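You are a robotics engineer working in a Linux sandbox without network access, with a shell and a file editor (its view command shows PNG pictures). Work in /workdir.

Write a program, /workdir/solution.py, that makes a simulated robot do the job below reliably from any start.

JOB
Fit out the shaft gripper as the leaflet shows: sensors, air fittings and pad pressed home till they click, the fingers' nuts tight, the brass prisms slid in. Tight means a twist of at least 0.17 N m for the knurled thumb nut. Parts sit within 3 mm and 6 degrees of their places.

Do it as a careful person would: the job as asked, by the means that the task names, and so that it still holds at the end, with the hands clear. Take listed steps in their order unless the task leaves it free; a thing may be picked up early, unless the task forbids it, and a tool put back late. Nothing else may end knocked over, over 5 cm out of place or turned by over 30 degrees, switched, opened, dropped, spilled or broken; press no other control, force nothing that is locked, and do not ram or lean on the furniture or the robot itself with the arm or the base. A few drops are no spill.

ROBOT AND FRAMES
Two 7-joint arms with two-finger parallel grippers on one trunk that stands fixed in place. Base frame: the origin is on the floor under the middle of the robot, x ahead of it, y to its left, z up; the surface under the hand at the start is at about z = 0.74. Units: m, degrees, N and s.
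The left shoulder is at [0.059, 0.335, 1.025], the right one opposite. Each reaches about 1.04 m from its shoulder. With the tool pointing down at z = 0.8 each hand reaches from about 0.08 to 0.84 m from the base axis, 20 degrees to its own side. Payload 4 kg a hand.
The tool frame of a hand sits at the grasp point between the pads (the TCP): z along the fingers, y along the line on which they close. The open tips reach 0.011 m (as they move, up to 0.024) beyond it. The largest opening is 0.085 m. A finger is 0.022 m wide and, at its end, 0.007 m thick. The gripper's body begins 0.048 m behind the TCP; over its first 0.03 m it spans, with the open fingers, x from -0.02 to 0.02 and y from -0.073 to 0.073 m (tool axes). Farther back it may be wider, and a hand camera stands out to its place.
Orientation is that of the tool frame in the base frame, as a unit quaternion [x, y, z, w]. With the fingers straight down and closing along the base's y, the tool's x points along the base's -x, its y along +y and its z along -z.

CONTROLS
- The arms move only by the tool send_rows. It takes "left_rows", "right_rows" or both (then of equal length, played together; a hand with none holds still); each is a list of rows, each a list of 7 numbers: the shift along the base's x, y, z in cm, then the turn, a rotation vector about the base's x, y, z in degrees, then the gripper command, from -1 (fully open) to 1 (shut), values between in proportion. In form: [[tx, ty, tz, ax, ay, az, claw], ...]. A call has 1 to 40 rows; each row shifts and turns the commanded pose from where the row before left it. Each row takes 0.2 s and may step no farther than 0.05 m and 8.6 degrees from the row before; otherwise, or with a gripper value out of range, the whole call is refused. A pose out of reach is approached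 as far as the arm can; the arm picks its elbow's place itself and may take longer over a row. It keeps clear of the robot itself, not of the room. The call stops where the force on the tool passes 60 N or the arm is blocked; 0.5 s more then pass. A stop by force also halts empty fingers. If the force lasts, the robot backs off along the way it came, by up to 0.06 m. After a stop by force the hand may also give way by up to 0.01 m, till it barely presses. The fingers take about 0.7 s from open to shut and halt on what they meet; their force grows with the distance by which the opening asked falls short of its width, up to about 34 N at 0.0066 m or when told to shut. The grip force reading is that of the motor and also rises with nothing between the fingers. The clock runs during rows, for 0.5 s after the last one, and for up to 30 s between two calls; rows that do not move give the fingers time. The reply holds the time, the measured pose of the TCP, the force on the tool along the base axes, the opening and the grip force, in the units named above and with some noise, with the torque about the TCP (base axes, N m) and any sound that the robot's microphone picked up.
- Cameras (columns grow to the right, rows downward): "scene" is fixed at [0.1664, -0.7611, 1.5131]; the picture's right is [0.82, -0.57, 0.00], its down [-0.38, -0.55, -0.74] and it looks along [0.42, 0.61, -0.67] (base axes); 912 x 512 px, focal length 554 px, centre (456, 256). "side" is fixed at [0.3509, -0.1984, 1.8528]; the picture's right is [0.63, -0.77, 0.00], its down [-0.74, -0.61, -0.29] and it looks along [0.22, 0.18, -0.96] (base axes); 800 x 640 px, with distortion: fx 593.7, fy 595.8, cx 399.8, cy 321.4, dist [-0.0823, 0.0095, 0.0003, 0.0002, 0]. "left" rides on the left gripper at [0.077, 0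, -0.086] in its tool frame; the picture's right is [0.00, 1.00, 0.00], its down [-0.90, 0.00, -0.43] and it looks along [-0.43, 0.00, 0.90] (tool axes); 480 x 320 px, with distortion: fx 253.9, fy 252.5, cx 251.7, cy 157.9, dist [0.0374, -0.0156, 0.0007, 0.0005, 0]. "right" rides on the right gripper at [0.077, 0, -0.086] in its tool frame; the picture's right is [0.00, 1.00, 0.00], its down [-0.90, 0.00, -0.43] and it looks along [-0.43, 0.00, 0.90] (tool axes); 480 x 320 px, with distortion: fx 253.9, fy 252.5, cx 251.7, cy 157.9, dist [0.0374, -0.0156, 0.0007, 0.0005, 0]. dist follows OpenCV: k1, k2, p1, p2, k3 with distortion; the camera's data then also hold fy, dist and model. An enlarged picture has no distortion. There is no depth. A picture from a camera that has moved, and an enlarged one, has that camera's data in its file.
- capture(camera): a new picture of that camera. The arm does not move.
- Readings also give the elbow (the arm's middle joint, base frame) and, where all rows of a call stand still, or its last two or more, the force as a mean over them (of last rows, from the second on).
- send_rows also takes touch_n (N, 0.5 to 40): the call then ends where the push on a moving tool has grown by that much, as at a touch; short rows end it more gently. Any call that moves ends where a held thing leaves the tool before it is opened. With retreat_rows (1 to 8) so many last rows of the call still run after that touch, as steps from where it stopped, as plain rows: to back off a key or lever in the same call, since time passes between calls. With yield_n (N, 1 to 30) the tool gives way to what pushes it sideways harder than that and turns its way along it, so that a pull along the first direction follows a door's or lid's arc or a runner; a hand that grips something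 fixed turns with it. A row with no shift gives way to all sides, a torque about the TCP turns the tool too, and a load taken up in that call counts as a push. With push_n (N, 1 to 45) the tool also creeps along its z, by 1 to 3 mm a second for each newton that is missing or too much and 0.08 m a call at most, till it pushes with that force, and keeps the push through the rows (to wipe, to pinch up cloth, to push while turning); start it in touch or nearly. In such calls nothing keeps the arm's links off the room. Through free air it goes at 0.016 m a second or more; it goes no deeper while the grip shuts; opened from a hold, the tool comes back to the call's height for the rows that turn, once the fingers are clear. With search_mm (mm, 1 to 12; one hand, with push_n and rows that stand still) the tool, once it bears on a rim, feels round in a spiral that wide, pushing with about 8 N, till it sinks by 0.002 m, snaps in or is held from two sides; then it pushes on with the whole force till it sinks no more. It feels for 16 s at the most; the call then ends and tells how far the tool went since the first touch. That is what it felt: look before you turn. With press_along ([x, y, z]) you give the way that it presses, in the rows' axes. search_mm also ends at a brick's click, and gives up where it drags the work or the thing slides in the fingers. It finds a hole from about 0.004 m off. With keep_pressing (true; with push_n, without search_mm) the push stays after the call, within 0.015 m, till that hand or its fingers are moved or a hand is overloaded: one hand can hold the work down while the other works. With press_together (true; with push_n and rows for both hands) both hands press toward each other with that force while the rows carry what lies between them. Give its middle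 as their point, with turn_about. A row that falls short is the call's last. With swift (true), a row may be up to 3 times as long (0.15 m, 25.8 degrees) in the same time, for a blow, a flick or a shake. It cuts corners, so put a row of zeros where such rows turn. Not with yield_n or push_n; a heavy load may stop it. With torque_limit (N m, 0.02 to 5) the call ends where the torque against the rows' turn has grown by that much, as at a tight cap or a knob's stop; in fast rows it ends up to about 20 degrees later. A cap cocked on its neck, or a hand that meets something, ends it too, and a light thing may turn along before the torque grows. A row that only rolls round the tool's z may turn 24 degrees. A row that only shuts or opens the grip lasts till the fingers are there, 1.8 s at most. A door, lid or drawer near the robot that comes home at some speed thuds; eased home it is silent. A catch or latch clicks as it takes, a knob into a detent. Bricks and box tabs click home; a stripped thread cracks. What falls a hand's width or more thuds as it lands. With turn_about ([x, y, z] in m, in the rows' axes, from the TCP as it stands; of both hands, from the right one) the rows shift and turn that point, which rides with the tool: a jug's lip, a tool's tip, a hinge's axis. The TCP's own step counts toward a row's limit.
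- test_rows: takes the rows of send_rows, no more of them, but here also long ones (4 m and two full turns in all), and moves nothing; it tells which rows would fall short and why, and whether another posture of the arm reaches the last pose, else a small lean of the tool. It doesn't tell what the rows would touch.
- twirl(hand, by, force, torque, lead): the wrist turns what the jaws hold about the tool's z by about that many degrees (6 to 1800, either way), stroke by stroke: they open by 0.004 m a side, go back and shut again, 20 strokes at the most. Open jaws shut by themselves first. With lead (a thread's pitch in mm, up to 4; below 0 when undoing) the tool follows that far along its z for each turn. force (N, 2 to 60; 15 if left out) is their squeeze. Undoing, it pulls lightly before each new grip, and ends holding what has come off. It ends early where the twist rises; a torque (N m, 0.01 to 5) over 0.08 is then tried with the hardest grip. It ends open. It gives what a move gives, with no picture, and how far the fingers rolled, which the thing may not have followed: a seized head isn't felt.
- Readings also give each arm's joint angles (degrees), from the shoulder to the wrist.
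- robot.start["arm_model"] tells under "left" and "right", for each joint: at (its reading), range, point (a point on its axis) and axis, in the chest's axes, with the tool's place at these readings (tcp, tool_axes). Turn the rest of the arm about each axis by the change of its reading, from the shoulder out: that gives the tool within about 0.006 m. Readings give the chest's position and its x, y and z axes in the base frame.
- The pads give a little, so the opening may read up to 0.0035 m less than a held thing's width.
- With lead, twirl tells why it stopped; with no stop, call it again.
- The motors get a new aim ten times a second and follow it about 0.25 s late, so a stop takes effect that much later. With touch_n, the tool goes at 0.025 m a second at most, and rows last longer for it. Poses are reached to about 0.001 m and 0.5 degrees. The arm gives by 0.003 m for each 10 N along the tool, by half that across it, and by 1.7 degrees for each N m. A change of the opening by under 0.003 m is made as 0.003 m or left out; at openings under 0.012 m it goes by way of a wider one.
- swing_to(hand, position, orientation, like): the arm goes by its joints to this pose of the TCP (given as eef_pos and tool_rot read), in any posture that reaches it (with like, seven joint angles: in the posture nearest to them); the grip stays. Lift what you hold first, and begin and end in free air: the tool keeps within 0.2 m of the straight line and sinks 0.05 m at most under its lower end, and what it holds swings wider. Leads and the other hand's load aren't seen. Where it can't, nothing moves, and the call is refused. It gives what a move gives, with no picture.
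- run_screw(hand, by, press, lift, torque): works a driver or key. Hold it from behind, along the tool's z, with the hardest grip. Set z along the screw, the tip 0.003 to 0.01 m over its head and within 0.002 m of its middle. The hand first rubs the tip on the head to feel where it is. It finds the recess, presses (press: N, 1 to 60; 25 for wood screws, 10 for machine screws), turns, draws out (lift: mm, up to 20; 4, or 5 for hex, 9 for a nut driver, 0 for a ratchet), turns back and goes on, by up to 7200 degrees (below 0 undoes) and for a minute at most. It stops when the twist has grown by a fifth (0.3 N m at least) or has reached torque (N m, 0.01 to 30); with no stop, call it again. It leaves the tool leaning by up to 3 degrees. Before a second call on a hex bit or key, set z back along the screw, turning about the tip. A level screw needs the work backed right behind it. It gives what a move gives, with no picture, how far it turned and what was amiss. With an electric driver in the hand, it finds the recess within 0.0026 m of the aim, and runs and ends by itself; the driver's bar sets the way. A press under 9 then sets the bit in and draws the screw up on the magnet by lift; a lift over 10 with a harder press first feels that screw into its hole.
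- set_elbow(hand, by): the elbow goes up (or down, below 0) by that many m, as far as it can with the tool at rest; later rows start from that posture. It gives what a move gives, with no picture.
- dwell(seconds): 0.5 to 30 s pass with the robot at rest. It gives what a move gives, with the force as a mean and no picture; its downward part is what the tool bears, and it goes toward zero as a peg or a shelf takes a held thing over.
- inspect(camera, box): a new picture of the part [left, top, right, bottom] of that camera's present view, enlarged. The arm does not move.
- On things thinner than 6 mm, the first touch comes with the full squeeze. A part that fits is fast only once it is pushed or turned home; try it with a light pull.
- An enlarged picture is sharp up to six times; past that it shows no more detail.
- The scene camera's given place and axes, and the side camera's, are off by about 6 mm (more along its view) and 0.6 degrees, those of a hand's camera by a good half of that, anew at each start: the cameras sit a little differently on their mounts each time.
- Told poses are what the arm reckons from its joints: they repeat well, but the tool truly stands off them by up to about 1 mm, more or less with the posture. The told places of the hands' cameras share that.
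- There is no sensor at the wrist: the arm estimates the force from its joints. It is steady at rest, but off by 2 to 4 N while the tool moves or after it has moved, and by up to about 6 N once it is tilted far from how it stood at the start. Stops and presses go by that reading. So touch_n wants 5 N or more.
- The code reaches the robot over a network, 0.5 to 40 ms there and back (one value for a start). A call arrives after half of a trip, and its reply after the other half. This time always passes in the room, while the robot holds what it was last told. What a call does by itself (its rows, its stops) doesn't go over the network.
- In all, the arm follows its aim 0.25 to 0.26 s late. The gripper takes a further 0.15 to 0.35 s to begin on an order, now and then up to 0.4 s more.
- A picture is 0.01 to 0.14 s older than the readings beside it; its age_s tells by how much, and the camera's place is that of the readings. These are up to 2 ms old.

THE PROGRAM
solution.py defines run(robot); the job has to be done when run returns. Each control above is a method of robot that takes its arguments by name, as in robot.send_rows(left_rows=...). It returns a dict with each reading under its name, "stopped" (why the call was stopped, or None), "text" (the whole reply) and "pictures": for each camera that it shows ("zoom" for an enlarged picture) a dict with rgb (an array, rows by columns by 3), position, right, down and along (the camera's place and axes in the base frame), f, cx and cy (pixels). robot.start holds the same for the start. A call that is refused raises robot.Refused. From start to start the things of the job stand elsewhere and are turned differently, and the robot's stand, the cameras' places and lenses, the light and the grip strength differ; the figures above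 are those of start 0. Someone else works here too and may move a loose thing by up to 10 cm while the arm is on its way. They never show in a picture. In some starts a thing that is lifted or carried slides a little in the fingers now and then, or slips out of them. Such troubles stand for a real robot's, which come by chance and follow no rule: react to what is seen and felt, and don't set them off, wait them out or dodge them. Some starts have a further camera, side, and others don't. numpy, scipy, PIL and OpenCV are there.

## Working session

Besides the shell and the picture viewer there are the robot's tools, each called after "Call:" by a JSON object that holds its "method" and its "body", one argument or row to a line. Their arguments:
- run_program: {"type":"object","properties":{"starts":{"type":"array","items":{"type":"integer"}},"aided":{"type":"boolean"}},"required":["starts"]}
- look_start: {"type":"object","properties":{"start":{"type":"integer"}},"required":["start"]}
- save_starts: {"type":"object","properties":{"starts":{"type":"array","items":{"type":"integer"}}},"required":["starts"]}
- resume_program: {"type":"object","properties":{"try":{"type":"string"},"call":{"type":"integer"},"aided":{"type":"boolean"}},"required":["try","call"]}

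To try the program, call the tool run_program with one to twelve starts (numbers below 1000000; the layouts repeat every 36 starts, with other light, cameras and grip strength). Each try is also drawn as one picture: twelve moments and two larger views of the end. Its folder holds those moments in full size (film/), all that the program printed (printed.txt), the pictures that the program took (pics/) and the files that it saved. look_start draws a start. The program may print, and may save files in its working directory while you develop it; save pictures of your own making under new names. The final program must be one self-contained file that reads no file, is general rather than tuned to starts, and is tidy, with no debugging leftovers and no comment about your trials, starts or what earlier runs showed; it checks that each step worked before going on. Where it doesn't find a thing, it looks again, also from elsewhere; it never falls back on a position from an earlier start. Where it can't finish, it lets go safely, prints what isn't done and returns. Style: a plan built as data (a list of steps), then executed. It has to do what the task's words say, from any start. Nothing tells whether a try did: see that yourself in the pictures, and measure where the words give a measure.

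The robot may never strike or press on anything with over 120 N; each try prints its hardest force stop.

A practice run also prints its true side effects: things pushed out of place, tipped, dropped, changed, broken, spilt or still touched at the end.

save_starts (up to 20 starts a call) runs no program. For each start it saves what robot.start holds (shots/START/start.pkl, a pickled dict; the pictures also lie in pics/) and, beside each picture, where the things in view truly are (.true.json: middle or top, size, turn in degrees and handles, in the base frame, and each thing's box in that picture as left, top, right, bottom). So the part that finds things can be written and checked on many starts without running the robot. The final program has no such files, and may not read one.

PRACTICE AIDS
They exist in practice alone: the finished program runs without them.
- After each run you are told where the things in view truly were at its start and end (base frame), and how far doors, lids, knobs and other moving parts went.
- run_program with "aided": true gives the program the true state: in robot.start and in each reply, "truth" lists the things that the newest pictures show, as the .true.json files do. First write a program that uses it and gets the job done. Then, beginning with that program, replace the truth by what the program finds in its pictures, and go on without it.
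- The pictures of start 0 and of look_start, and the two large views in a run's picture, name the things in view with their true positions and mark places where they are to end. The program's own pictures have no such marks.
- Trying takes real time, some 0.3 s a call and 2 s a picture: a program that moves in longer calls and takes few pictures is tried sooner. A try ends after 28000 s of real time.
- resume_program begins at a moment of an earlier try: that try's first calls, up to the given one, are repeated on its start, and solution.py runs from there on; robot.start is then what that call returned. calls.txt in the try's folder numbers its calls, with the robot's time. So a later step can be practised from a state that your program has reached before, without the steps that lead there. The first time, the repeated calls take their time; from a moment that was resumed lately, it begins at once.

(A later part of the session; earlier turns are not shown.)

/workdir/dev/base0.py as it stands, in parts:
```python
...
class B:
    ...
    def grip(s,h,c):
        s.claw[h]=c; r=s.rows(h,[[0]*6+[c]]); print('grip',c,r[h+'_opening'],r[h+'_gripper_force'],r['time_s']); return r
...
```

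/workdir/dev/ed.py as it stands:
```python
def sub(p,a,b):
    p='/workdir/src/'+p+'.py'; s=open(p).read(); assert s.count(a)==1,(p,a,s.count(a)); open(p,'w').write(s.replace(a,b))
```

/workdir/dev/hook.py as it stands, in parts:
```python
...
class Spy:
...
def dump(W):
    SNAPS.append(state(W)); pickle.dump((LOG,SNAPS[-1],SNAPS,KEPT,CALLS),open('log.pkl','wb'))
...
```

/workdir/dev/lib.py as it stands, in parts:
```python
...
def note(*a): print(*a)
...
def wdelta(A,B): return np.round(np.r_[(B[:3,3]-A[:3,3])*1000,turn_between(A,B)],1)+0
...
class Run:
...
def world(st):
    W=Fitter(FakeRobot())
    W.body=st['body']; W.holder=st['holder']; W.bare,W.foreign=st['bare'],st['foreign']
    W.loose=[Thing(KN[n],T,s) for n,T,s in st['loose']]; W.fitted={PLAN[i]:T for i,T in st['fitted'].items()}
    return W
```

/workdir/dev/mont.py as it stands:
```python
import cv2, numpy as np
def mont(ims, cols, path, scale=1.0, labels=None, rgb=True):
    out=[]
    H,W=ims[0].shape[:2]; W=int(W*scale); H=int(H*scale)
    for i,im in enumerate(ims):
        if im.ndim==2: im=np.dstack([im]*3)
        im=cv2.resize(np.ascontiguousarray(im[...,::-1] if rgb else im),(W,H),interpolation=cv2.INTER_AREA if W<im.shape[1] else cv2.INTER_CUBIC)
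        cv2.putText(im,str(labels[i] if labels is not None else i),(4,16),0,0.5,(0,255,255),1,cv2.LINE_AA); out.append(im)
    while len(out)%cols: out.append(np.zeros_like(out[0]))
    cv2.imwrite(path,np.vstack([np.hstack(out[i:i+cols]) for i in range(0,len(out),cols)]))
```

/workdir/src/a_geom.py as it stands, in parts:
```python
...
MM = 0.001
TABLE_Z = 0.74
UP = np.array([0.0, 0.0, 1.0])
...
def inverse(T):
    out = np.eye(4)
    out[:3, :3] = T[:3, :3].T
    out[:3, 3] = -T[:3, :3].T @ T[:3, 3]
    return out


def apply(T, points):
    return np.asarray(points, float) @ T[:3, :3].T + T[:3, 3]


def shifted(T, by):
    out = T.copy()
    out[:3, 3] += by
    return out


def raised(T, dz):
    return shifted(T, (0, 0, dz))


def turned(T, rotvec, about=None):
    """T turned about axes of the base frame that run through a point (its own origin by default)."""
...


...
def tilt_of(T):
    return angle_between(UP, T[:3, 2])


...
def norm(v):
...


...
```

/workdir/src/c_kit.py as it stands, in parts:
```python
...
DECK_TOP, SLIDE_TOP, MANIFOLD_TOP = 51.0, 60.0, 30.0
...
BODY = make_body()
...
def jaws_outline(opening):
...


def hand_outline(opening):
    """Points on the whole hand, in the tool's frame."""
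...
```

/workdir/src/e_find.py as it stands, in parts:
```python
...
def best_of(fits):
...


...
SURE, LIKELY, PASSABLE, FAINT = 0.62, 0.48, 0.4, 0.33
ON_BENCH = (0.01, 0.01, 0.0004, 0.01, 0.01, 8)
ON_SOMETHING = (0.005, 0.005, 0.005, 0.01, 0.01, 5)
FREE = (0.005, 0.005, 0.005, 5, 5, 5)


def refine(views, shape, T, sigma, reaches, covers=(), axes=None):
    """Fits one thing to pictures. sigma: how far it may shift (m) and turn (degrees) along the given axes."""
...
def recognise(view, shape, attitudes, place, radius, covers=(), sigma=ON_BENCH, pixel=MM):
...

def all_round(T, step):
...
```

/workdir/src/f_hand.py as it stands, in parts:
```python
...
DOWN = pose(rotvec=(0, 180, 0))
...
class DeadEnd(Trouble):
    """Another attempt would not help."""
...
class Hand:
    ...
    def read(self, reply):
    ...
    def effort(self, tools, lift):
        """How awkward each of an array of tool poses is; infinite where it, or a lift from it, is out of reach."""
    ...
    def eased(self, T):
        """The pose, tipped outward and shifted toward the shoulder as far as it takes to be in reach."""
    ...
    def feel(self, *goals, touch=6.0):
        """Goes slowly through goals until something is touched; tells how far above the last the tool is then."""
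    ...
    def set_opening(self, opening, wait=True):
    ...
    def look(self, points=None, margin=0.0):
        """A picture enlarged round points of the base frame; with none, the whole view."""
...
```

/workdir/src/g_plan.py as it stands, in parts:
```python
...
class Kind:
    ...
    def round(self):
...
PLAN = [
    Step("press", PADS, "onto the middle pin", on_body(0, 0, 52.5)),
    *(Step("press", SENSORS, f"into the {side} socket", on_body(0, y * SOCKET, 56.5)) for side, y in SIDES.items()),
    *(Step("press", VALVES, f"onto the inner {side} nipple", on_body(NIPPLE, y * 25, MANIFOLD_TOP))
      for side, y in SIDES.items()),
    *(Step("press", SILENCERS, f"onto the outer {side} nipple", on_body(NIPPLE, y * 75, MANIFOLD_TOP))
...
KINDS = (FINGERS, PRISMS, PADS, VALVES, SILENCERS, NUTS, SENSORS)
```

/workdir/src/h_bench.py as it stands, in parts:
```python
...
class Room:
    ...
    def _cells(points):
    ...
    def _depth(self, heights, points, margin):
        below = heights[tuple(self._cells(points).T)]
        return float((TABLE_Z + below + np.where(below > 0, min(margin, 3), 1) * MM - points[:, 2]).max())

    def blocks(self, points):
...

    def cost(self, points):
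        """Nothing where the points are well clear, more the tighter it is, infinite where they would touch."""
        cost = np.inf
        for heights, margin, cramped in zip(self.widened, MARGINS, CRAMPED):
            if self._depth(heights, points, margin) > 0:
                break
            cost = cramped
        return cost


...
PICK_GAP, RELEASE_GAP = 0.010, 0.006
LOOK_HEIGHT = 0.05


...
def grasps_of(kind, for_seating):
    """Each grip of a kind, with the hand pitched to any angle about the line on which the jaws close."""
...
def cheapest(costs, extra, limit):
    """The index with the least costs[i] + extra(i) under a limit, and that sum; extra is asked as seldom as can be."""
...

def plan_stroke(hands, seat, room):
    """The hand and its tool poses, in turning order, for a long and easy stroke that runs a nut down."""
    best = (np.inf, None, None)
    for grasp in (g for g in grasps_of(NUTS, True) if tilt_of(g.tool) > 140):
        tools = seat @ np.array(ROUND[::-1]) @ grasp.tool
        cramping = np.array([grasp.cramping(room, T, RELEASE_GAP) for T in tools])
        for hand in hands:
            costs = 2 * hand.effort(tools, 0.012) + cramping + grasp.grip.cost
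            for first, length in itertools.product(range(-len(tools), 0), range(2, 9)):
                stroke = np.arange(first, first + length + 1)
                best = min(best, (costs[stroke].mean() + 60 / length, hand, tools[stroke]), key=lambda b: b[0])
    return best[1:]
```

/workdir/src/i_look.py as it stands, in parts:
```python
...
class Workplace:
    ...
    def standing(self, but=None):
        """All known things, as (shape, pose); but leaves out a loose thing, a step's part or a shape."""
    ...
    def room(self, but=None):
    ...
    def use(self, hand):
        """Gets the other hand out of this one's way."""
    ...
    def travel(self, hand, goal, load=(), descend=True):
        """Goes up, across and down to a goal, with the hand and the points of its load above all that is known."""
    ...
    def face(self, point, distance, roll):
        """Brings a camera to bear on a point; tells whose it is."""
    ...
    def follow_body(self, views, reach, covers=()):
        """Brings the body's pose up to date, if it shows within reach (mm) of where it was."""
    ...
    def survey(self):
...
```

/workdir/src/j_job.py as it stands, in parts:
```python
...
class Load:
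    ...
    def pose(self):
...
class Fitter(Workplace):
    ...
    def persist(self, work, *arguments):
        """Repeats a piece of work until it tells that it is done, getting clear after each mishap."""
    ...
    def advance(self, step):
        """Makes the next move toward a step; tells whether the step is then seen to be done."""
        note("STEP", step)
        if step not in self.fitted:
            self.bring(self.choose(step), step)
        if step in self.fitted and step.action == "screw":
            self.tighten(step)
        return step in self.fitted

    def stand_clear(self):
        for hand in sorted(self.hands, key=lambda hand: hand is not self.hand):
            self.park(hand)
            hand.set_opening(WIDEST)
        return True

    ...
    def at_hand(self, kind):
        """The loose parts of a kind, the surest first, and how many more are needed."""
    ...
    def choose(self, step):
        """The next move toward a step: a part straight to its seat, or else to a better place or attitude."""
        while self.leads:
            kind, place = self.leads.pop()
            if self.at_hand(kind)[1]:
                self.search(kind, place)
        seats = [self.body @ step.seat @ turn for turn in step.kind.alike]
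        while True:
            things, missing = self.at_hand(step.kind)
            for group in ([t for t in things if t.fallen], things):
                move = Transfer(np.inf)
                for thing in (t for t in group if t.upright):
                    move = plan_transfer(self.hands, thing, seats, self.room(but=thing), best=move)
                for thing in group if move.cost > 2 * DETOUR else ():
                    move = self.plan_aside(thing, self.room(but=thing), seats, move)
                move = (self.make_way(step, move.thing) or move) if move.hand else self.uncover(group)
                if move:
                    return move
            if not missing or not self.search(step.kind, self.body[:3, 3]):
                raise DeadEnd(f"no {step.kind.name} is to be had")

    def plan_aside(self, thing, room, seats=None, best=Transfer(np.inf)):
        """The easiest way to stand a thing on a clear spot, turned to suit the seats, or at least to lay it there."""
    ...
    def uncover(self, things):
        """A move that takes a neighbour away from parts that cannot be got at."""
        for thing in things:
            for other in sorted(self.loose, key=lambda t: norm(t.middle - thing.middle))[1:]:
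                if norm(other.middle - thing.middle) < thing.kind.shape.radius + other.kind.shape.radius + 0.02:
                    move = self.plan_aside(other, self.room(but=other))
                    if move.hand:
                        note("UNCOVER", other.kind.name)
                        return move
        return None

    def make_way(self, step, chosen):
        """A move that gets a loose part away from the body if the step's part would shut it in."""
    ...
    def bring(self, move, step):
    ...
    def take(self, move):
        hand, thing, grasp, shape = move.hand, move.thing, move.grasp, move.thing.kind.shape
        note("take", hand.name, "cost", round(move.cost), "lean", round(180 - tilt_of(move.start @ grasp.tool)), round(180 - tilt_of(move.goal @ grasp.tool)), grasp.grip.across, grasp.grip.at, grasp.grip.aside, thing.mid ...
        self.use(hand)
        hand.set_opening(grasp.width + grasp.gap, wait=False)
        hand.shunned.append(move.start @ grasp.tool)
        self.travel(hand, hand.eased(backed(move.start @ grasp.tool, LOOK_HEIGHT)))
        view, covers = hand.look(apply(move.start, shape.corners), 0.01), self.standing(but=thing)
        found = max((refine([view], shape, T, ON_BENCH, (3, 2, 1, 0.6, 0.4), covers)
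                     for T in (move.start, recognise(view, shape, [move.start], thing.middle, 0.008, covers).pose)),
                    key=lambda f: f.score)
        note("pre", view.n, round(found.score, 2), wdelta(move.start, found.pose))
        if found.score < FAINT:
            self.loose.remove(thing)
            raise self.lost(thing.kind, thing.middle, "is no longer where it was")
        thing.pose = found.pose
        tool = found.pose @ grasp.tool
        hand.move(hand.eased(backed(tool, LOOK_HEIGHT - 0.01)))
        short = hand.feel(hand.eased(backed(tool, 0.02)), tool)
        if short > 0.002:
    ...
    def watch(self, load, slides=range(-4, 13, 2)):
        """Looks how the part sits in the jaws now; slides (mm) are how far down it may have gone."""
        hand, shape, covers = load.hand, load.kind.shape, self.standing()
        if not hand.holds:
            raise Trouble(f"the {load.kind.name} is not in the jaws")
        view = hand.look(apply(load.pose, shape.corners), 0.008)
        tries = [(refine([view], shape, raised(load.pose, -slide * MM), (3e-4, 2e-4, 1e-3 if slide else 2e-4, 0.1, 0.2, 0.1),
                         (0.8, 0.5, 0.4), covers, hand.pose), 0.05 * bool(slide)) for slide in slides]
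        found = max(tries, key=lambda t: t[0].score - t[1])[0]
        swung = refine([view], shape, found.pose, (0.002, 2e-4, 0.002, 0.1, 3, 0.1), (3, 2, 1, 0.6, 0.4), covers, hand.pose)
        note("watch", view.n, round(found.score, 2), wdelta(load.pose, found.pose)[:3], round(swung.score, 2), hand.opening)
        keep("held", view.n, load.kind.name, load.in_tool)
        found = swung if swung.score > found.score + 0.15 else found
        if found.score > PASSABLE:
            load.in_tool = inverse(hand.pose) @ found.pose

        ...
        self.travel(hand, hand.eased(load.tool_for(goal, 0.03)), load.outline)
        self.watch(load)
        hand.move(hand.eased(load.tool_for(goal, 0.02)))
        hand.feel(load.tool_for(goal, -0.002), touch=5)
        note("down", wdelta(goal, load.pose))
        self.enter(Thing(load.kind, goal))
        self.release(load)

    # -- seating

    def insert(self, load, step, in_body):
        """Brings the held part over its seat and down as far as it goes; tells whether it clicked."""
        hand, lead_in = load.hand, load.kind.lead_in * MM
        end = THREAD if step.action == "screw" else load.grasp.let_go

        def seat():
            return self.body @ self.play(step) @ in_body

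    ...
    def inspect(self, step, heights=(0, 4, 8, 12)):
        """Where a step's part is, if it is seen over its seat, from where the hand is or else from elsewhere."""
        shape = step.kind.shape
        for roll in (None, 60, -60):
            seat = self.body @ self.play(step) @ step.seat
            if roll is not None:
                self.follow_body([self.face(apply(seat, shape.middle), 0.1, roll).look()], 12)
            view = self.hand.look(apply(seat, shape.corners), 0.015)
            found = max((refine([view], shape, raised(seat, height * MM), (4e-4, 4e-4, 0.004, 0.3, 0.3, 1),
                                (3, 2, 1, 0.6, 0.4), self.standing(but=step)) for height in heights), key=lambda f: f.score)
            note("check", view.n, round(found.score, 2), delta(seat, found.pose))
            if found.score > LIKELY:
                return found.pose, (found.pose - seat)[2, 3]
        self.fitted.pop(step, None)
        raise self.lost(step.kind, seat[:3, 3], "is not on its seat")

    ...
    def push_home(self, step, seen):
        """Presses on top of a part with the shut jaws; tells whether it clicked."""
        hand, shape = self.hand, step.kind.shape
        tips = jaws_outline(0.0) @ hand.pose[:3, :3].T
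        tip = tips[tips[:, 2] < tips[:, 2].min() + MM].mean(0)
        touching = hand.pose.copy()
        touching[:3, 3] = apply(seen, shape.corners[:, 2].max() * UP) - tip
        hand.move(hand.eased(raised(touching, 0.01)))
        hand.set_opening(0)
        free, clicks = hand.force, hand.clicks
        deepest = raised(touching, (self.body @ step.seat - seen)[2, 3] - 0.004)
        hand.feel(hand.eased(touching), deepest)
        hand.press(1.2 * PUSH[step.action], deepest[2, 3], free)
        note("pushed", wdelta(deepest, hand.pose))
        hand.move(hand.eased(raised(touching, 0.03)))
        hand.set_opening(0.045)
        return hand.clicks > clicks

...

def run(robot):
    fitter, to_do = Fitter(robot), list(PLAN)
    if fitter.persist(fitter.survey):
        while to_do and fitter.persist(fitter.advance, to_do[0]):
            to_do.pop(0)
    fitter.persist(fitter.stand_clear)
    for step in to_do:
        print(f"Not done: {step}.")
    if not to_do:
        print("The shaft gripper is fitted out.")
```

View /workdir/v/a.png

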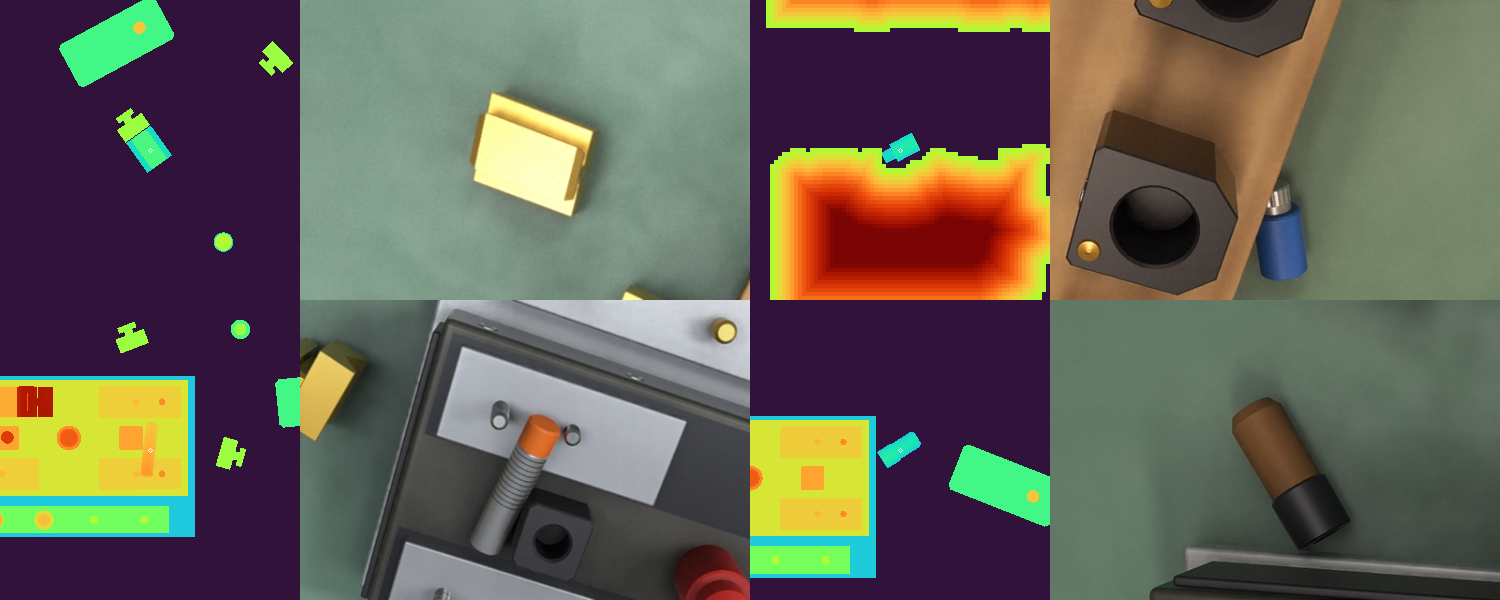

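```bash
cd /workdir/dev; cat > t_x.py <<'E'
from lib import *
R=Run('021_start39'); W=world(R.SNAPS[-1]); t=[t for t in W.loose if t.fallen][0]; room=W.room(but=t)
G=grasps_of(t.kind,False); tools=np.array([g.tool for g in G])[:,None]; starts=t.pose@np.array(t.kind.alike)
print(t.middle, apply(t.pose,t.kind.shape.corners)[:,2].min())
for h in W.hands:
    E=h.effort(starts@tools,.02); out=[]
    for g,i in zip(*np.where(np.isfinite(E))):
        T=starts[i]@G[g].tool; P=apply(T,hand_outline(G[g].width+G[g].gap))
        d=room._depth(room.widened[0],P,1); out.append((round(d*1000,1),round(E[g,i]),G[g].grip.at,G[g].grip.aside,G[g].grip.across,round(180-tilt_of(T)),round((P[:,2].min()-.74)*1000,1)))
    print(h.name,len(out),*sorted(out)[:6],sep='\n  ')
E
python t_x.py
```

```text
[ 0.759 -0.03   0.749] 0.7396396282317113
left
  1756
  (0.2, 17, (0, 0, 26), 7, 'y', 23, np.float64(0.8))
  (0.2, 17, (0, 0, 26), 7, 'y', 23, np.float64(0.8))
  (0.2, 21, (0, 0, 26), 7, 'y', 17, np.float64(0.8))
  (0.2, 21, (0, 0, 26), 7, 'y', 17, np.float64(0.8))
  (0.2, 37, (0, 0, 26), -7, 'y', 23, np.float64(0.8))
  (0.2, 37, (0, 0, 26), -7, 'y', 23, np.float64(0.8))
right
  1496
  (0.2, 15, (0, 0, 26), -7, 'y', 15, np.float64(0.8))
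  (0.2, 15, (0, 0, 26), -7, 'y', 15, np.float64(0.8))
  (0.2, 16, (0, 0, 26), -7, 'y', 17, np.float64(0.8))
  (0.2, 16, (0, 0, 26), -7, 'y', 17, np.float64(0.8))
  (0.2, 16, (0, 0, 26), -7, 'y', 19, np.float64(0.8))
  (0.2, 16, (0, 0, 26), -7, 'y', 19, np.float64(0.8))
```

```bash
cd /workdir/dev; python - <<'E'
from ed import sub
sub('h_bench','''        return float((TABLE_Z + below + np.where(below > 0, min(margin, 3), 1) * MM - points[:, 2]).max())
''','''        headroom = np.where(below > 0, min(margin, 3), min(margin - 1, 1)) * MM
        return float((TABLE_Z + below + headroom - points[:, 2]).max())
''')
sub('h_bench','''    def cost(self, points):''','''    def crowding(self, point):
        """By how many mm things rise above a point, as a mean over the 4 cm round it."""
        i, j = np.maximum(self._cells(point[None])[0] - 40, 0)
        return float(np.maximum(TABLE_Z + self.heights[i:i + 81, j:j + 81] - point[2], 0).mean() / MM)

    def cost(self, points):''')
sub('h_bench','''def plan_stroke(hands, seat, room):''','''def tips_on(tool, point):
    """A tool pose, shifted so that the shut jaws rest on a point."""
    tips = apply(tool, jaws_outline(0.0))
    return shifted(tool, point - tips[tips[:, 2] < tips[:, 2].min() + MM].mean(0))


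def plan_drag(hands, thing, room):
    """A hand, its pose with the shut jaws on top of a thing, and the shift that draws the thing into the open."""
    skin = apply(thing.pose, thing.kind.shape.skin[0][:, :3])
    upper, from_middle = skin[skin[:, 2] > thing.middle[2]], np.linalg.norm((skin - thing.middle)[:, :2], axis=1)
    top = skin[np.argmax(skin[:, 2] - 0.5 * from_middle)]
    tools = np.array([tips_on(T, top) for lean in (0, 15, 30, 45) for spin in all_round(DOWN, 45)
                      for T in all_round(turned(spin, (0, lean, 0)), 30)])
    ways = [DRAG * T[:3, 0] for T in all_round(np.eye(4), 15)]
    for way in sorted(ways, key=lambda way: room.crowding(thing.middle + way) + 10 * norm(thing.middle + way)):
        if not any(room.blocks(upper + share * way) for share in (0.3, 0.5, 0.7, 1)):
            swept = cache(lambda i: max(room.cost(apply(tools[i], hand_outline(0.0)) + s * way) for s in (0, 0.5, 1)))
            (i, _), hand = min(((cheapest(hand.effort(tools, 0.02), swept, np.inf), hand) for hand in hands),
                               key=lambda choice: choice[0][1])
            if i is not None:
                return hand, tools[i], way
    return None


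def plan_stroke(hands, seat, room):''')
sub('h_bench','LOOK_HEIGHT = 0.05\n','LOOK_HEIGHT, DRAG = 0.05, 0.03\n')
sub('j_job','''        if step not in self.fitted:
            self.bring(self.choose(step), step)
''','''        if step not in self.fitted:
            move = self.choose(step)
            if move:
                self.bring(move, step)
            elif not any(self.drag_clear(thing) for thing in self.at_hand(step.kind)[0]):
                raise DeadEnd(f"no {step.kind.name} is to be had")
''')
sub('j_job','''                raise DeadEnd(f"no {step.kind.name} is to be had")

    def plan_aside''','''                return None

    def plan_aside''')
sub('j_job','''        """The next move toward a step: a part straight to its seat, or else to a better place or attitude."""''',
'''        """The next move toward a step, if there is one: a part to its seat, or else to a better place or attitude."""''')
sub('j_job','''    # -- seating
''','''    def drag_clear(self, thing):
        """Draws a part that cannot be gripped into the open, with the shut jaws on it; tells whether it could."""
        drag = plan_drag(self.hands, thing, self.room(but=thing))
        if drag:
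            hand, tool, way = drag
            note("DRAG", thing.kind.name, hand.name, thing.middle, round(tilt_of(thing.pose)), thing.pose[:2, 2], "by", way[:2], "lean", round(180 - tilt_of(tool)))
            self.use(hand)
            hand.shunned.append(tool)
            hand.set_opening(0)
            self.travel(hand, hand.eased(raised(tool, 0.02)))
            self.loose.remove(thing)
            self.leads.append((thing.kind, thing.middle + way))
            if hand.feel(raised(tool, -0.006)) > MM:
                bearing = raised(hand.pose, -0.002)
                hand.feel(bearing, hand.eased(shifted(bearing, way)), touch=18)
            note("dragged", wdelta(tool, hand.pose)[:3], hand.force)
            hand.move(hand.eased(raised(hand.pose, 0.03)))
        return bool(drag)

    # -- seating
''')
sub('j_job','''        hand, shape = self.hand, step.kind.shape
        tips = jaws_outline(0.0) @ hand.pose[:3, :3].T
        tip = tips[tips[:, 2] < tips[:, 2].min() + MM].mean(0)
        touching = hand.pose.copy()
        touching[:3, 3] = apply(seen, shape.corners[:, 2].max() * UP) - tip
''','''        hand = self.hand
        touching = tips_on(hand.pose, apply(seen, step.kind.shape.corners[:, 2].max() * UP))
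''')
sub('j_job','''    def stand_clear(self):''','''    def review(self):
        """Takes a last look from two sides, and strikes off any part that should show in its place and does not."""
        middle, corners = apply(self.body, (0, 0, DECK_TOP * MM)), apply(self.body, BODY.corners)
        views = [self.face(middle, 0.2, roll).look(corners, 0.03) for roll in (0, 110)]
        self.follow_body(views, 3)
        for step, T in list(self.fitted.items()):
            found = refine(views, step.kind.shape, self.body @ T, ON_SEAT, (2, 1, 0.6), self.standing(but=step))
            note("review", PLAN.index(step), round(found.score, 2), round(found.in_sight, 2), wdelta(self.body @ step.seat, found.pose)[:3])
            if found.in_sight > 0.3 and found.score < FAINT:
                del self.fitted[step]
        return True

    def stand_clear(self):''')
sub('j_job','''            found = max((refine([view], shape, raised(seat, height * MM), (4e-4, 4e-4, 0.004, 0.3, 0.3, 1),
                                (3, 2, 1, 0.6, 0.4), self.standing(but=step)) for height in heights), key=lambda f: f.score)
''','''            found = best_of(refine([view], shape, raised(seat, height * MM), ON_SEAT, CLOSING_IN, self.standing(but=step))
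                            for height in heights)
''')
sub('j_job','''        found = max((refine([view], shape, T, ON_BENCH, (3, 2, 1, 0.6, 0.4), covers)
                     for T in (move.start, recognise(view, shape, [move.start], thing.middle, 0.008, covers).pose)),
                    key=lambda f: f.score)
''','''        nearby = recognise(view, shape, [move.start], thing.middle, 0.008, covers)
        found = best_of(refine([view], shape, T, ON_BENCH, CLOSING_IN, covers) for T in (move.start, nearby.pose))
''')
sub('j_job','(0.002, 2e-4, 0.002, 0.1, 3, 0.1), (3, 2, 1, 0.6, 0.4), covers','(0.002, 2e-4, 0.002, 0.1, 3, 0.1), CLOSING_IN, covers')
sub('e_find','''FREE = (0.005, 0.005, 0.005, 5, 5, 5)
''','''ON_SEAT = (4e-4, 4e-4, 0.004, 0.3, 0.3, 1)
FREE = (0.005, 0.005, 0.005, 5, 5, 5)
CLOSING_IN = (3, 2, 1, 0.6, 0.4)
''')
s=open('/workdir/src/j_job.py').read()
s=s[:s.index('def run(robot)')]+'''def run(robot):
    fitter, done = Fitter(robot), []
    if fitter.persist(fitter.survey):
        done = list(itertools.takewhile(lambda step: fitter.persist(fitter.advance, step), PLAN))
        fitter.persist(fitter.review)
    fitter.persist(fitter.stand_clear)
    undone = [step for step in PLAN if step not in done or step not in fitter.fitted]
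    for step in undone:
        print(f"Not done: {step}.")
    if not undone:
        print("The shaft gripper is fitted out.")
'''
open('/workdir/src/j_job.py','w').write(s)
E
cat > full.py <<'E'
def run(robot):
    W=Fitter(Spy(robot)); to_do=list(PLAN)
    try:
        if W.persist(W.survey):
            dump(W); note('FOUND',[sum(t.kind is k for t in W.loose) for k in KINDS])
            while to_do and W.persist(W.advance,to_do[0]): to_do.pop(0); dump(W)
            W.persist(W.review)
        W.persist(W.stand_clear)
    except Exception: traceback.print_exc(file=sys.stdout)
    note('FAILED' if to_do or len(W.fitted)<19 else 'ALLDONE',len(to_do))
    dump(W); print(' '*3000)
E
cat > t_left.py <<'E'
from lib import *
for a in sys.argv[1:]:
    r,si,step=a.split(':'); R=Run(r); st=R.SNAPS[int(si)]; W=world(st); W.search=lambda *a:False
    for t in W.loose:
        if t.fallen:
            print(r,t.kind.name,t.middle,apply(inverse(W.body),t.middle),round(tilt_of(t.pose)),'axis',t.pose[:3,2])
            t0=time.time(); d=plan_drag(W.hands,t,W.room(but=t)); print('  drag',d and (d[0].name,round(180-tilt_of(d[1])),d[2]),time.time()-t0)
    t0=time.time()
    m=W.choose(PLAN[int(step)])
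    print(' ->',*((m.thing.kind.name,m.hand.name,round(m.cost),m.grasp.grip,round(180-tilt_of(m.start@m.grasp.tool)),round(180-tilt_of(m.goal@m.grasp.tool))) if m else ()),time.time()-t0)
E
python t_left.py 020_start30:-1:16 021_start31:-1:4 021_start35:-1:2 021_start39:-1:6
```

```text
020_start30 prism [ 0.578 -0.155  0.752] [-0.052 -0.325  0.012] 90 axis [-0.814 -0.581 -0.   ]
  drag ('right', 0, array([-0.03,  0.  ,  0.  ])) 0.2932913303375244
 -> prism left 9 Grip(at=(10.5, 0, 28), width=29.6, beyond=9, across='y', cost=0.0, stays_above=0.0, aside=0.0) 5 5 1.2589547634124756
021_start31 throttle valve [ 0.754 -0.614  0.749] [ 0.072 -0.635  0.009] 90 axis [-0.458  0.889  0.   ]
  drag None 0.34056758880615234
 -> 1.3848624229431152
021_start35 sensor [ 0.619 -0.01   0.805] [-0.012 -0.08   0.066] 74 axis [-0.953  0.106  0.283]
  drag ('left', 45, array([-0.03,  0.  ,  0.  ])) 0.19228887557983398
 -> 2.347119092941284
021_start39 silencer [ 0.759 -0.03   0.749] [ 0.029 -0.15   0.009] 92 axis [ 0.539 -0.841 -0.04 ]
  drag ('right', 15, array([-0.026, -0.015,  0.   ])) 0.06853032112121582
 -> silencer right 115 Grip(at=(0, 0, 26), width=17, beyond=3.5, across='y', cost=13.5, stays_above=0.0, aside=-7) 27 70 5.714433193206787
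```

```bash
cd /workdir; for d in runs/0{1[0-7],22,26}*; do grep -L DROPPED $d/printed.txt; done | xargs grep -h "held thing left" | sed 's/.*row \([0-9]*\).*/\1/' | sort -n | paste -sd' '; cat > dev/drop2.py <<'E'
DROP['rows']=(4,17)
FORCE=[0]
_choose=Fitter.choose
def choose(self,step):
    m=_choose(self,step)
    if m and m.thing.fallen and not m.thing.upright and FORCE[0]:
        FORCE[0]=0
        if self.drag_clear(m.thing): m=_choose(self,step)
    return m
Fitter.choose=choose
def run(robot):
    W=Fitter(Spy(robot))
    try:
        W.survey(); dump(W)
        note('FOUND',[sum(t.kind is k for t in W.loose) for k in KINDS])
        for i in range(19):
            DROP['armed']=True; FORCE[0]=RNG.random()<PDRAG
            if i>10 and PLAN[7+(i-7)%4] not in W.fitted: continue
            ok=W.persist(W.advance,PLAN[i]); dump(W)
            note('STEPDONE' if ok else 'FAILED',i,'fallen left',[t.kind.name for t in W.loose if t.fallen],'missing',W.at_hand(PLAN[i].kind)[1])
        W.persist(W.review)
    except Exception: traceback.print_exc(file=sys.stdout)
    dump(W); print(' '*3000)
ATTEMPTS=12; PDRAG=.3
E
python build.py full drop drop2
```

```text
4 4 4 4 4 5 5 5 5 5 5 5 6 7 8 8 9 10 11 11 12 15 15 15 19 20
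2223 lines
```

Call:
{"method": "run_program", "body": {
  "starts": [72,73,74,75]
}}

```text
start 72: the program ran to its end; ended at 3260 s after 1589 calls; force stops 1, the hardest at 72 N; side effects: grip prism was dropped, not set down; grip prism was dropped, not set down; grip prism was dropped, not set down; grip finger was dropped, not set down; grip finger was dropped, not set down; picture: runs/027_start72/film.png
truly, at the start (base frame, m): gripper finger middle [0.447, 0.243, 0.776], turned 25.0 degrees; prism insert middle [0.528, -0.458, 0.758], turned -56.0 degrees; gripper finger middle [0.622, 0.179, 0.776], turned -156.0 degrees; prism insert middle [0.477, -0.393, 0.758], turned -92.0 degrees; gripper finger middle [0.548, 0.062, 0.776], turned -110.0 degrees; prism insert middle [0.543, -0.529, 0.758], turned 178.0 degrees; gripper finger middle [0.666, 0.274, 0.776], turned -145.0 degrees; prism insert middle [0.612, -0.29, 0.758], turned -28.0 degrees; knurled thumb nut middle [0.848, 0.211, 0.752], turned 36.0 degrees; knurled thumb nut middle [0.729, -0.211, 0.752], turned -160.0 degrees; knurled thumb nut middle [0.737, 0.128, 0.752], turned -151.0 degrees; knurled thumb nut middle [0.76, 0.022, 0.752], turned -165.0 degrees; proximity sensor middle [0.643, -0.358, 0.775], turned -96.0 degrees; throttle valve middle [0.723, -0.534, 0.758], turned -62.0 degrees; air silencer middle [0.816, -0.401, 0.76], turned -142.0 degrees; proximity sensor middle [0.637, -0.413, 0.775], turned -96.0 degrees
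truly, at the end (base frame, m): gripper finger middle [0.667, -0.201, 0.836], turned 90.0 degrees; prism insert middle [0.667, -0.159, 0.854], turned 90.0 degrees; gripper finger middle [0.595, -0.201, 0.836], turned 90.0 degrees; prism insert middle [0.596, -0.101, 0.854], turned -89.0 degrees; gripper finger middle [0.667, -0.059, 0.836], turned -90.0 degrees; prism insert middle [0.667, -0.101, 0.854], turned -90.0 degrees; gripper finger middle [0.595, -0.059, 0.836], turned -89.0 degrees; prism insert middle [0.595, -0.159, 0.854], turned 90.0 degrees; knurled thumb nut middle [0.593, -0.036, 0.854], turned 25.0 degrees; knurled thumb nut middle [0.667, -0.037, 0.83], turned -25.0 degrees; knurled thumb nut middle [0.595, -0.037, 0.83], turned 131.0 degrees; knurled thumb nut middle [0.667, -0.223, 0.83], turned 49.0 degrees; proximity sensor middle [0.631, -0.192, 0.823], turned -59.0 degrees; throttle valve middle [0.549, -0.105, 0.788], turned -149.0 degrees; air silencer middle [0.549, -0.205, 0.791], turned -102.0 degrees; proximity sensor middle [0.631, -0.068, 0.823], turned -131.0 degrees

start 73: the program ran to its end; ended at 2408 s after 1308 calls; force stops 0; side effects: none; picture: runs/027_start73/film.png
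truly, at the start (base frame, m): gripper finger middle [0.493, 0.36, 0.776], turned -77.0 degrees; prism insert middle [0.437, -0.278, 0.758], turned 20.0 degrees; gripper finger middle [0.606, 0.349, 0.776], turned -155.0 degrees; prism insert middle [0.532, -0.3, 0.758], turned -18.0 degrees; gripper finger middle [0.469, 0.181, 0.776], turned -116.0 degrees; prism insert middle [0.541, -0.064, 0.758], turned 53.0 degrees; gripper finger middle [0.701, 0.525, 0.776], turned 102.0 degrees; prism insert middle [0.615, -0.034, 0.758], turned 90.0 degrees; knurled thumb nut middle [0.742, 0.453, 0.752], turned 162.0 degrees; knurled thumb nut middle [0.557, 0.472, 0.752], turned 29.0 degrees; knurled thumb nut middle [0.678, 0.426, 0.752], turned 40.0 degrees; knurled thumb nut middle [0.576, 0.413, 0.752], turned 125.0 degrees; proximity sensor middle [0.685, -0.091, 0.775], turned -81.0 degrees; throttle valve middle [0.537, -0.151, 0.758], turned -35.0 degrees; air silencer middle [0.35, -0.001, 0.76], turned 53.0 degrees; proximity sensor middle [0.693, -0.147, 0.775], turned -81.0 degrees
truly, at the end (base frame, m): gripper finger middle [0.667, 0.191, 0.836], turned -90.0 degrees; prism insert middle [0.667, 0.091, 0.854], turned 90.0 degrees; gripper finger middle [0.667, 0.049, 0.836], turned 90.0 degrees; prism insert middle [0.595, 0.149, 0.854], turned -90.0 degrees; gripper finger middle [0.595, 0.049, 0.836], turned 90.0 degrees; prism insert middle [0.667, 0.149, 0.854], turned -90.0 degrees; gripper finger middle [0.595, 0.191, 0.836], turned -90.0 degrees; prism insert middle [0.658, 0.112, 0.804], turned -179.0 degrees; knurled thumb nut middle [0.667, 0.027, 0.83], turned -175.0 degrees; knurled thumb nut middle [0.595, 0.027, 0.83], turned 35.0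 degrees; knurled thumb nut middle [0.667, 0.213, 0.83], turned -22.0 degrees; knurled thumb nut middle [0.595, 0.213, 0.83], turned -33.0 degrees; proximity sensor middle [0.631, 0.182, 0.823], turned 61.0 degrees; throttle valve middle [0.549, 0.145, 0.788], turned -36.0 degrees; air silencer middle [0.549, 0.195, 0.791], turned 104.0 degrees; proximity sensor middle [0.631, 0.058, 0.823], turned -62.0 degrees

start 74: the program ran to its end; ended at 2173 s after 1239 calls; force stops 0; side effects: none; picture: runs/027_start74/film.png
truly, at the start (base frame, m): gripper finger middle [0.526, 0.267, 0.776], turned 91.0 degrees; prism insert middle [0.745, -0.015, 0.758], turned 64.0 degrees; gripper finger middle [0.537, 0.404, 0.776], turned -54.0 degrees; prism insert middle [0.597, -0.144, 0.758], turned -83.0 degrees; gripper finger middle [0.756, 0.445, 0.776], turned 170.0 degrees; prism insert middle [0.415, -0.177, 0.758], turned 47.0 degrees; gripper finger middle [0.674, 0.355, 0.776], turned 43.0 degrees; prism insert middle [0.606, -0.387, 0.758], turned 37.0 degrees; knurled thumb nut middle [0.59, 0.233, 0.752], turned -59.0 degrees; knurled thumb nut middle [0.631, 0.545, 0.752], turned -32.0 degrees; knurled thumb nut middle [0.482, 0.19, 0.752], turned 6.0 degrees; knurled thumb nut middle [0.819, 0.5, 0.752], turned 86.0 degrees; proximity sensor middle [0.681, -0.117, 0.775], turned -66.0 degrees; throttle valve middle [0.738, 0.141, 0.758], turned -127.0 degrees; air silencer middle [0.614, -0.304, 0.76], turned -21.0 degrees; proximity sensor middle [0.704, -0.168, 0.775], turned -66.0 degrees
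truly, at the end (base frame, m): gripper finger middle [0.667, -0.001, 0.836], turned 89.0 degrees; prism insert middle [0.735, 0.013, 0.752], turned 20.0 degrees; gripper finger middle [0.667, 0.141, 0.836], turned -91.0 degrees; prism insert middle [0.596, 0.099, 0.854], turned -89.0 degrees; gripper finger middle [0.595, 0.141, 0.836], turned -89.0 degrees; prism insert middle [0.666, 0.1, 0.854], turned -92.0 degrees; gripper finger middle [0.595, -0.001, 0.836], turned 91.0 degrees; prism insert middle [0.668, 0.041, 0.854], turned 89.0 degrees; knurled thumb nut middle [0.628, 0.044, 0.803], turned -31.0 degrees; knurled thumb nut middle [0.667, 0.163, 0.83], turned -38.0 degrees; knurled thumb nut middle [0.595, 0.163, 0.83], turned -70.0 degrees; knurled thumb nut middle [0.667, -0.023, 0.83], turned -10.0 degrees; proximity sensor middle [0.631, 0.132, 0.823], turned 102.0 degrees; throttle valve middle [0.549, 0.045, 0.788], turned -56.0 degrees; air silencer middle [0.549, 0.145, 0.791], turned 176.0 degrees; proximity sensor middle [0.631, 0.008, 0.823], turned -178.0 degrees

start 75: the program ran to its end; ended at 2687 s after 1489 calls; force stops 0; side effects: none; picture: runs/027_start75/film.png
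truly, at the start (base frame, m): gripper finger middle [0.478, 0.214, 0.776], turned 135.0 degrees; prism insert middle [0.517, -0.057, 0.758], turned -152.0 degrees; gripper finger middle [0.855, 0.352, 0.776], turned -74.0 degrees; prism insert middle [0.535, -0.308, 0.758], turned 158.0 degrees; gripper finger middle [0.658, 0.326, 0.776], turned -95.0 degrees; prism insert middle [0.521, 0.019, 0.758], turned 144.0 degrees; gripper finger middle [0.764, 0.604, 0.776], turned -14.0 degrees; prism insert middle [0.83, -0.304, 0.758], turned -38.0 degrees; knurled thumb nut middle [0.704, 0.433, 0.752], turned 83.0 degrees; knurled thumb nut middle [0.67, 0.532, 0.752], turned -12.0 degrees; knurled thumb nut middle [0.938, 0.403, 0.752], turned 174.0 degrees; knurled thumb nut middle [0.779, 0.305, 0.752], turned -176.0 degrees; proximity sensor middle [0.733, -0.111, 0.775], turned -112.0 degrees; throttle valve middle [0.57, 0.257, 0.758], turned -21.0 degrees; air silencer middle [0.718, -0.041, 0.76], turned -65.0 degrees; proximity sensor middle [0.713, -0.163, 0.775], turned -112.0 degrees
truly, at the end (base frame, m): gripper finger middle [0.767, 0.049, 0.836], turned 91.0 degrees; prism insert middle [0.767, 0.15, 0.854], turned -90.0 degrees; gripper finger middle [0.695, 0.191, 0.836], turned -89.0 degrees; prism insert middle [0.767, 0.091, 0.854], turned 91.0 degrees; gripper finger middle [0.767, 0.191, 0.836], turned -90.0 degrees; prism insert middle [0.694, 0.123, 0.804], turned -165.0 degrees; gripper finger middle [0.695, 0.049, 0.836], turned 90.0 degrees; prism insert middle [0.696, 0.149, 0.854], turned -90.0 degrees; knurled thumb nut middle [0.695, 0.213, 0.83], turned -33.0 degrees; knurled thumb nut middle [0.767, 0.213, 0.83], turned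 -72.0 degrees; knurled thumb nut middle [0.695, 0.027, 0.83], turned -160.0 degrees; knurled thumb nut middle [0.767, 0.027, 0.83], turned 11.0 degrees; proximity sensor middle [0.731, 0.058, 0.823], turned 87.0 degrees; throttle valve middle [0.649, 0.145, 0.788], turned -36.0 degrees; air silencer middle [0.649, 0.195, 0.791], turned -101.0 degrees; proximity sensor middle [0.731, 0.182, 0.823], turned -89.0 degrees
```

```bash
cd /workdir; ls; ls src; wc -l src/*; ls -d tries/027* runs/027* 2>/dev/null; cat dev/L
```

```text
build.py
dev
pics
runs
shots
solution.py
src
src_013
start0
v
a_geom.py
b_shape.py
c_kit.py
d_fit.py
e_find.py
f_hand.py
g_plan.py
h_bench.py
i_look.py
j_job.py
    97 src/a_geom.py
   156 src/b_shape.py
   106 src/c_kit.py
   140 src/d_fit.py
   270 src/e_find.py
   239 src/f_hand.py
   106 src/g_plan.py
   258 src/h_bench.py
   304 src/i_look.py
   440 src/j_job.py
  2116 total
runs/027_start72
runs/027_start73
runs/027_start74
runs/027_start75
#!/bin/bash
python /workdir/dev/lg.py "$1*" 'TROUBLE(?!.*slipped)|STOPPED|FAILED|ALLDONE|FOUND(?! .4, 4, 1, 2, 2, 4, 2)|GIVE|MAKE|UNCOVER|STUDY|SEARCH.*False|pushed|crack|Error|STEPDONE.*(left \[.+\]|missing [1-9])'"$2" | sed 's/stopped in row//; s/; the commanded.*//'
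```

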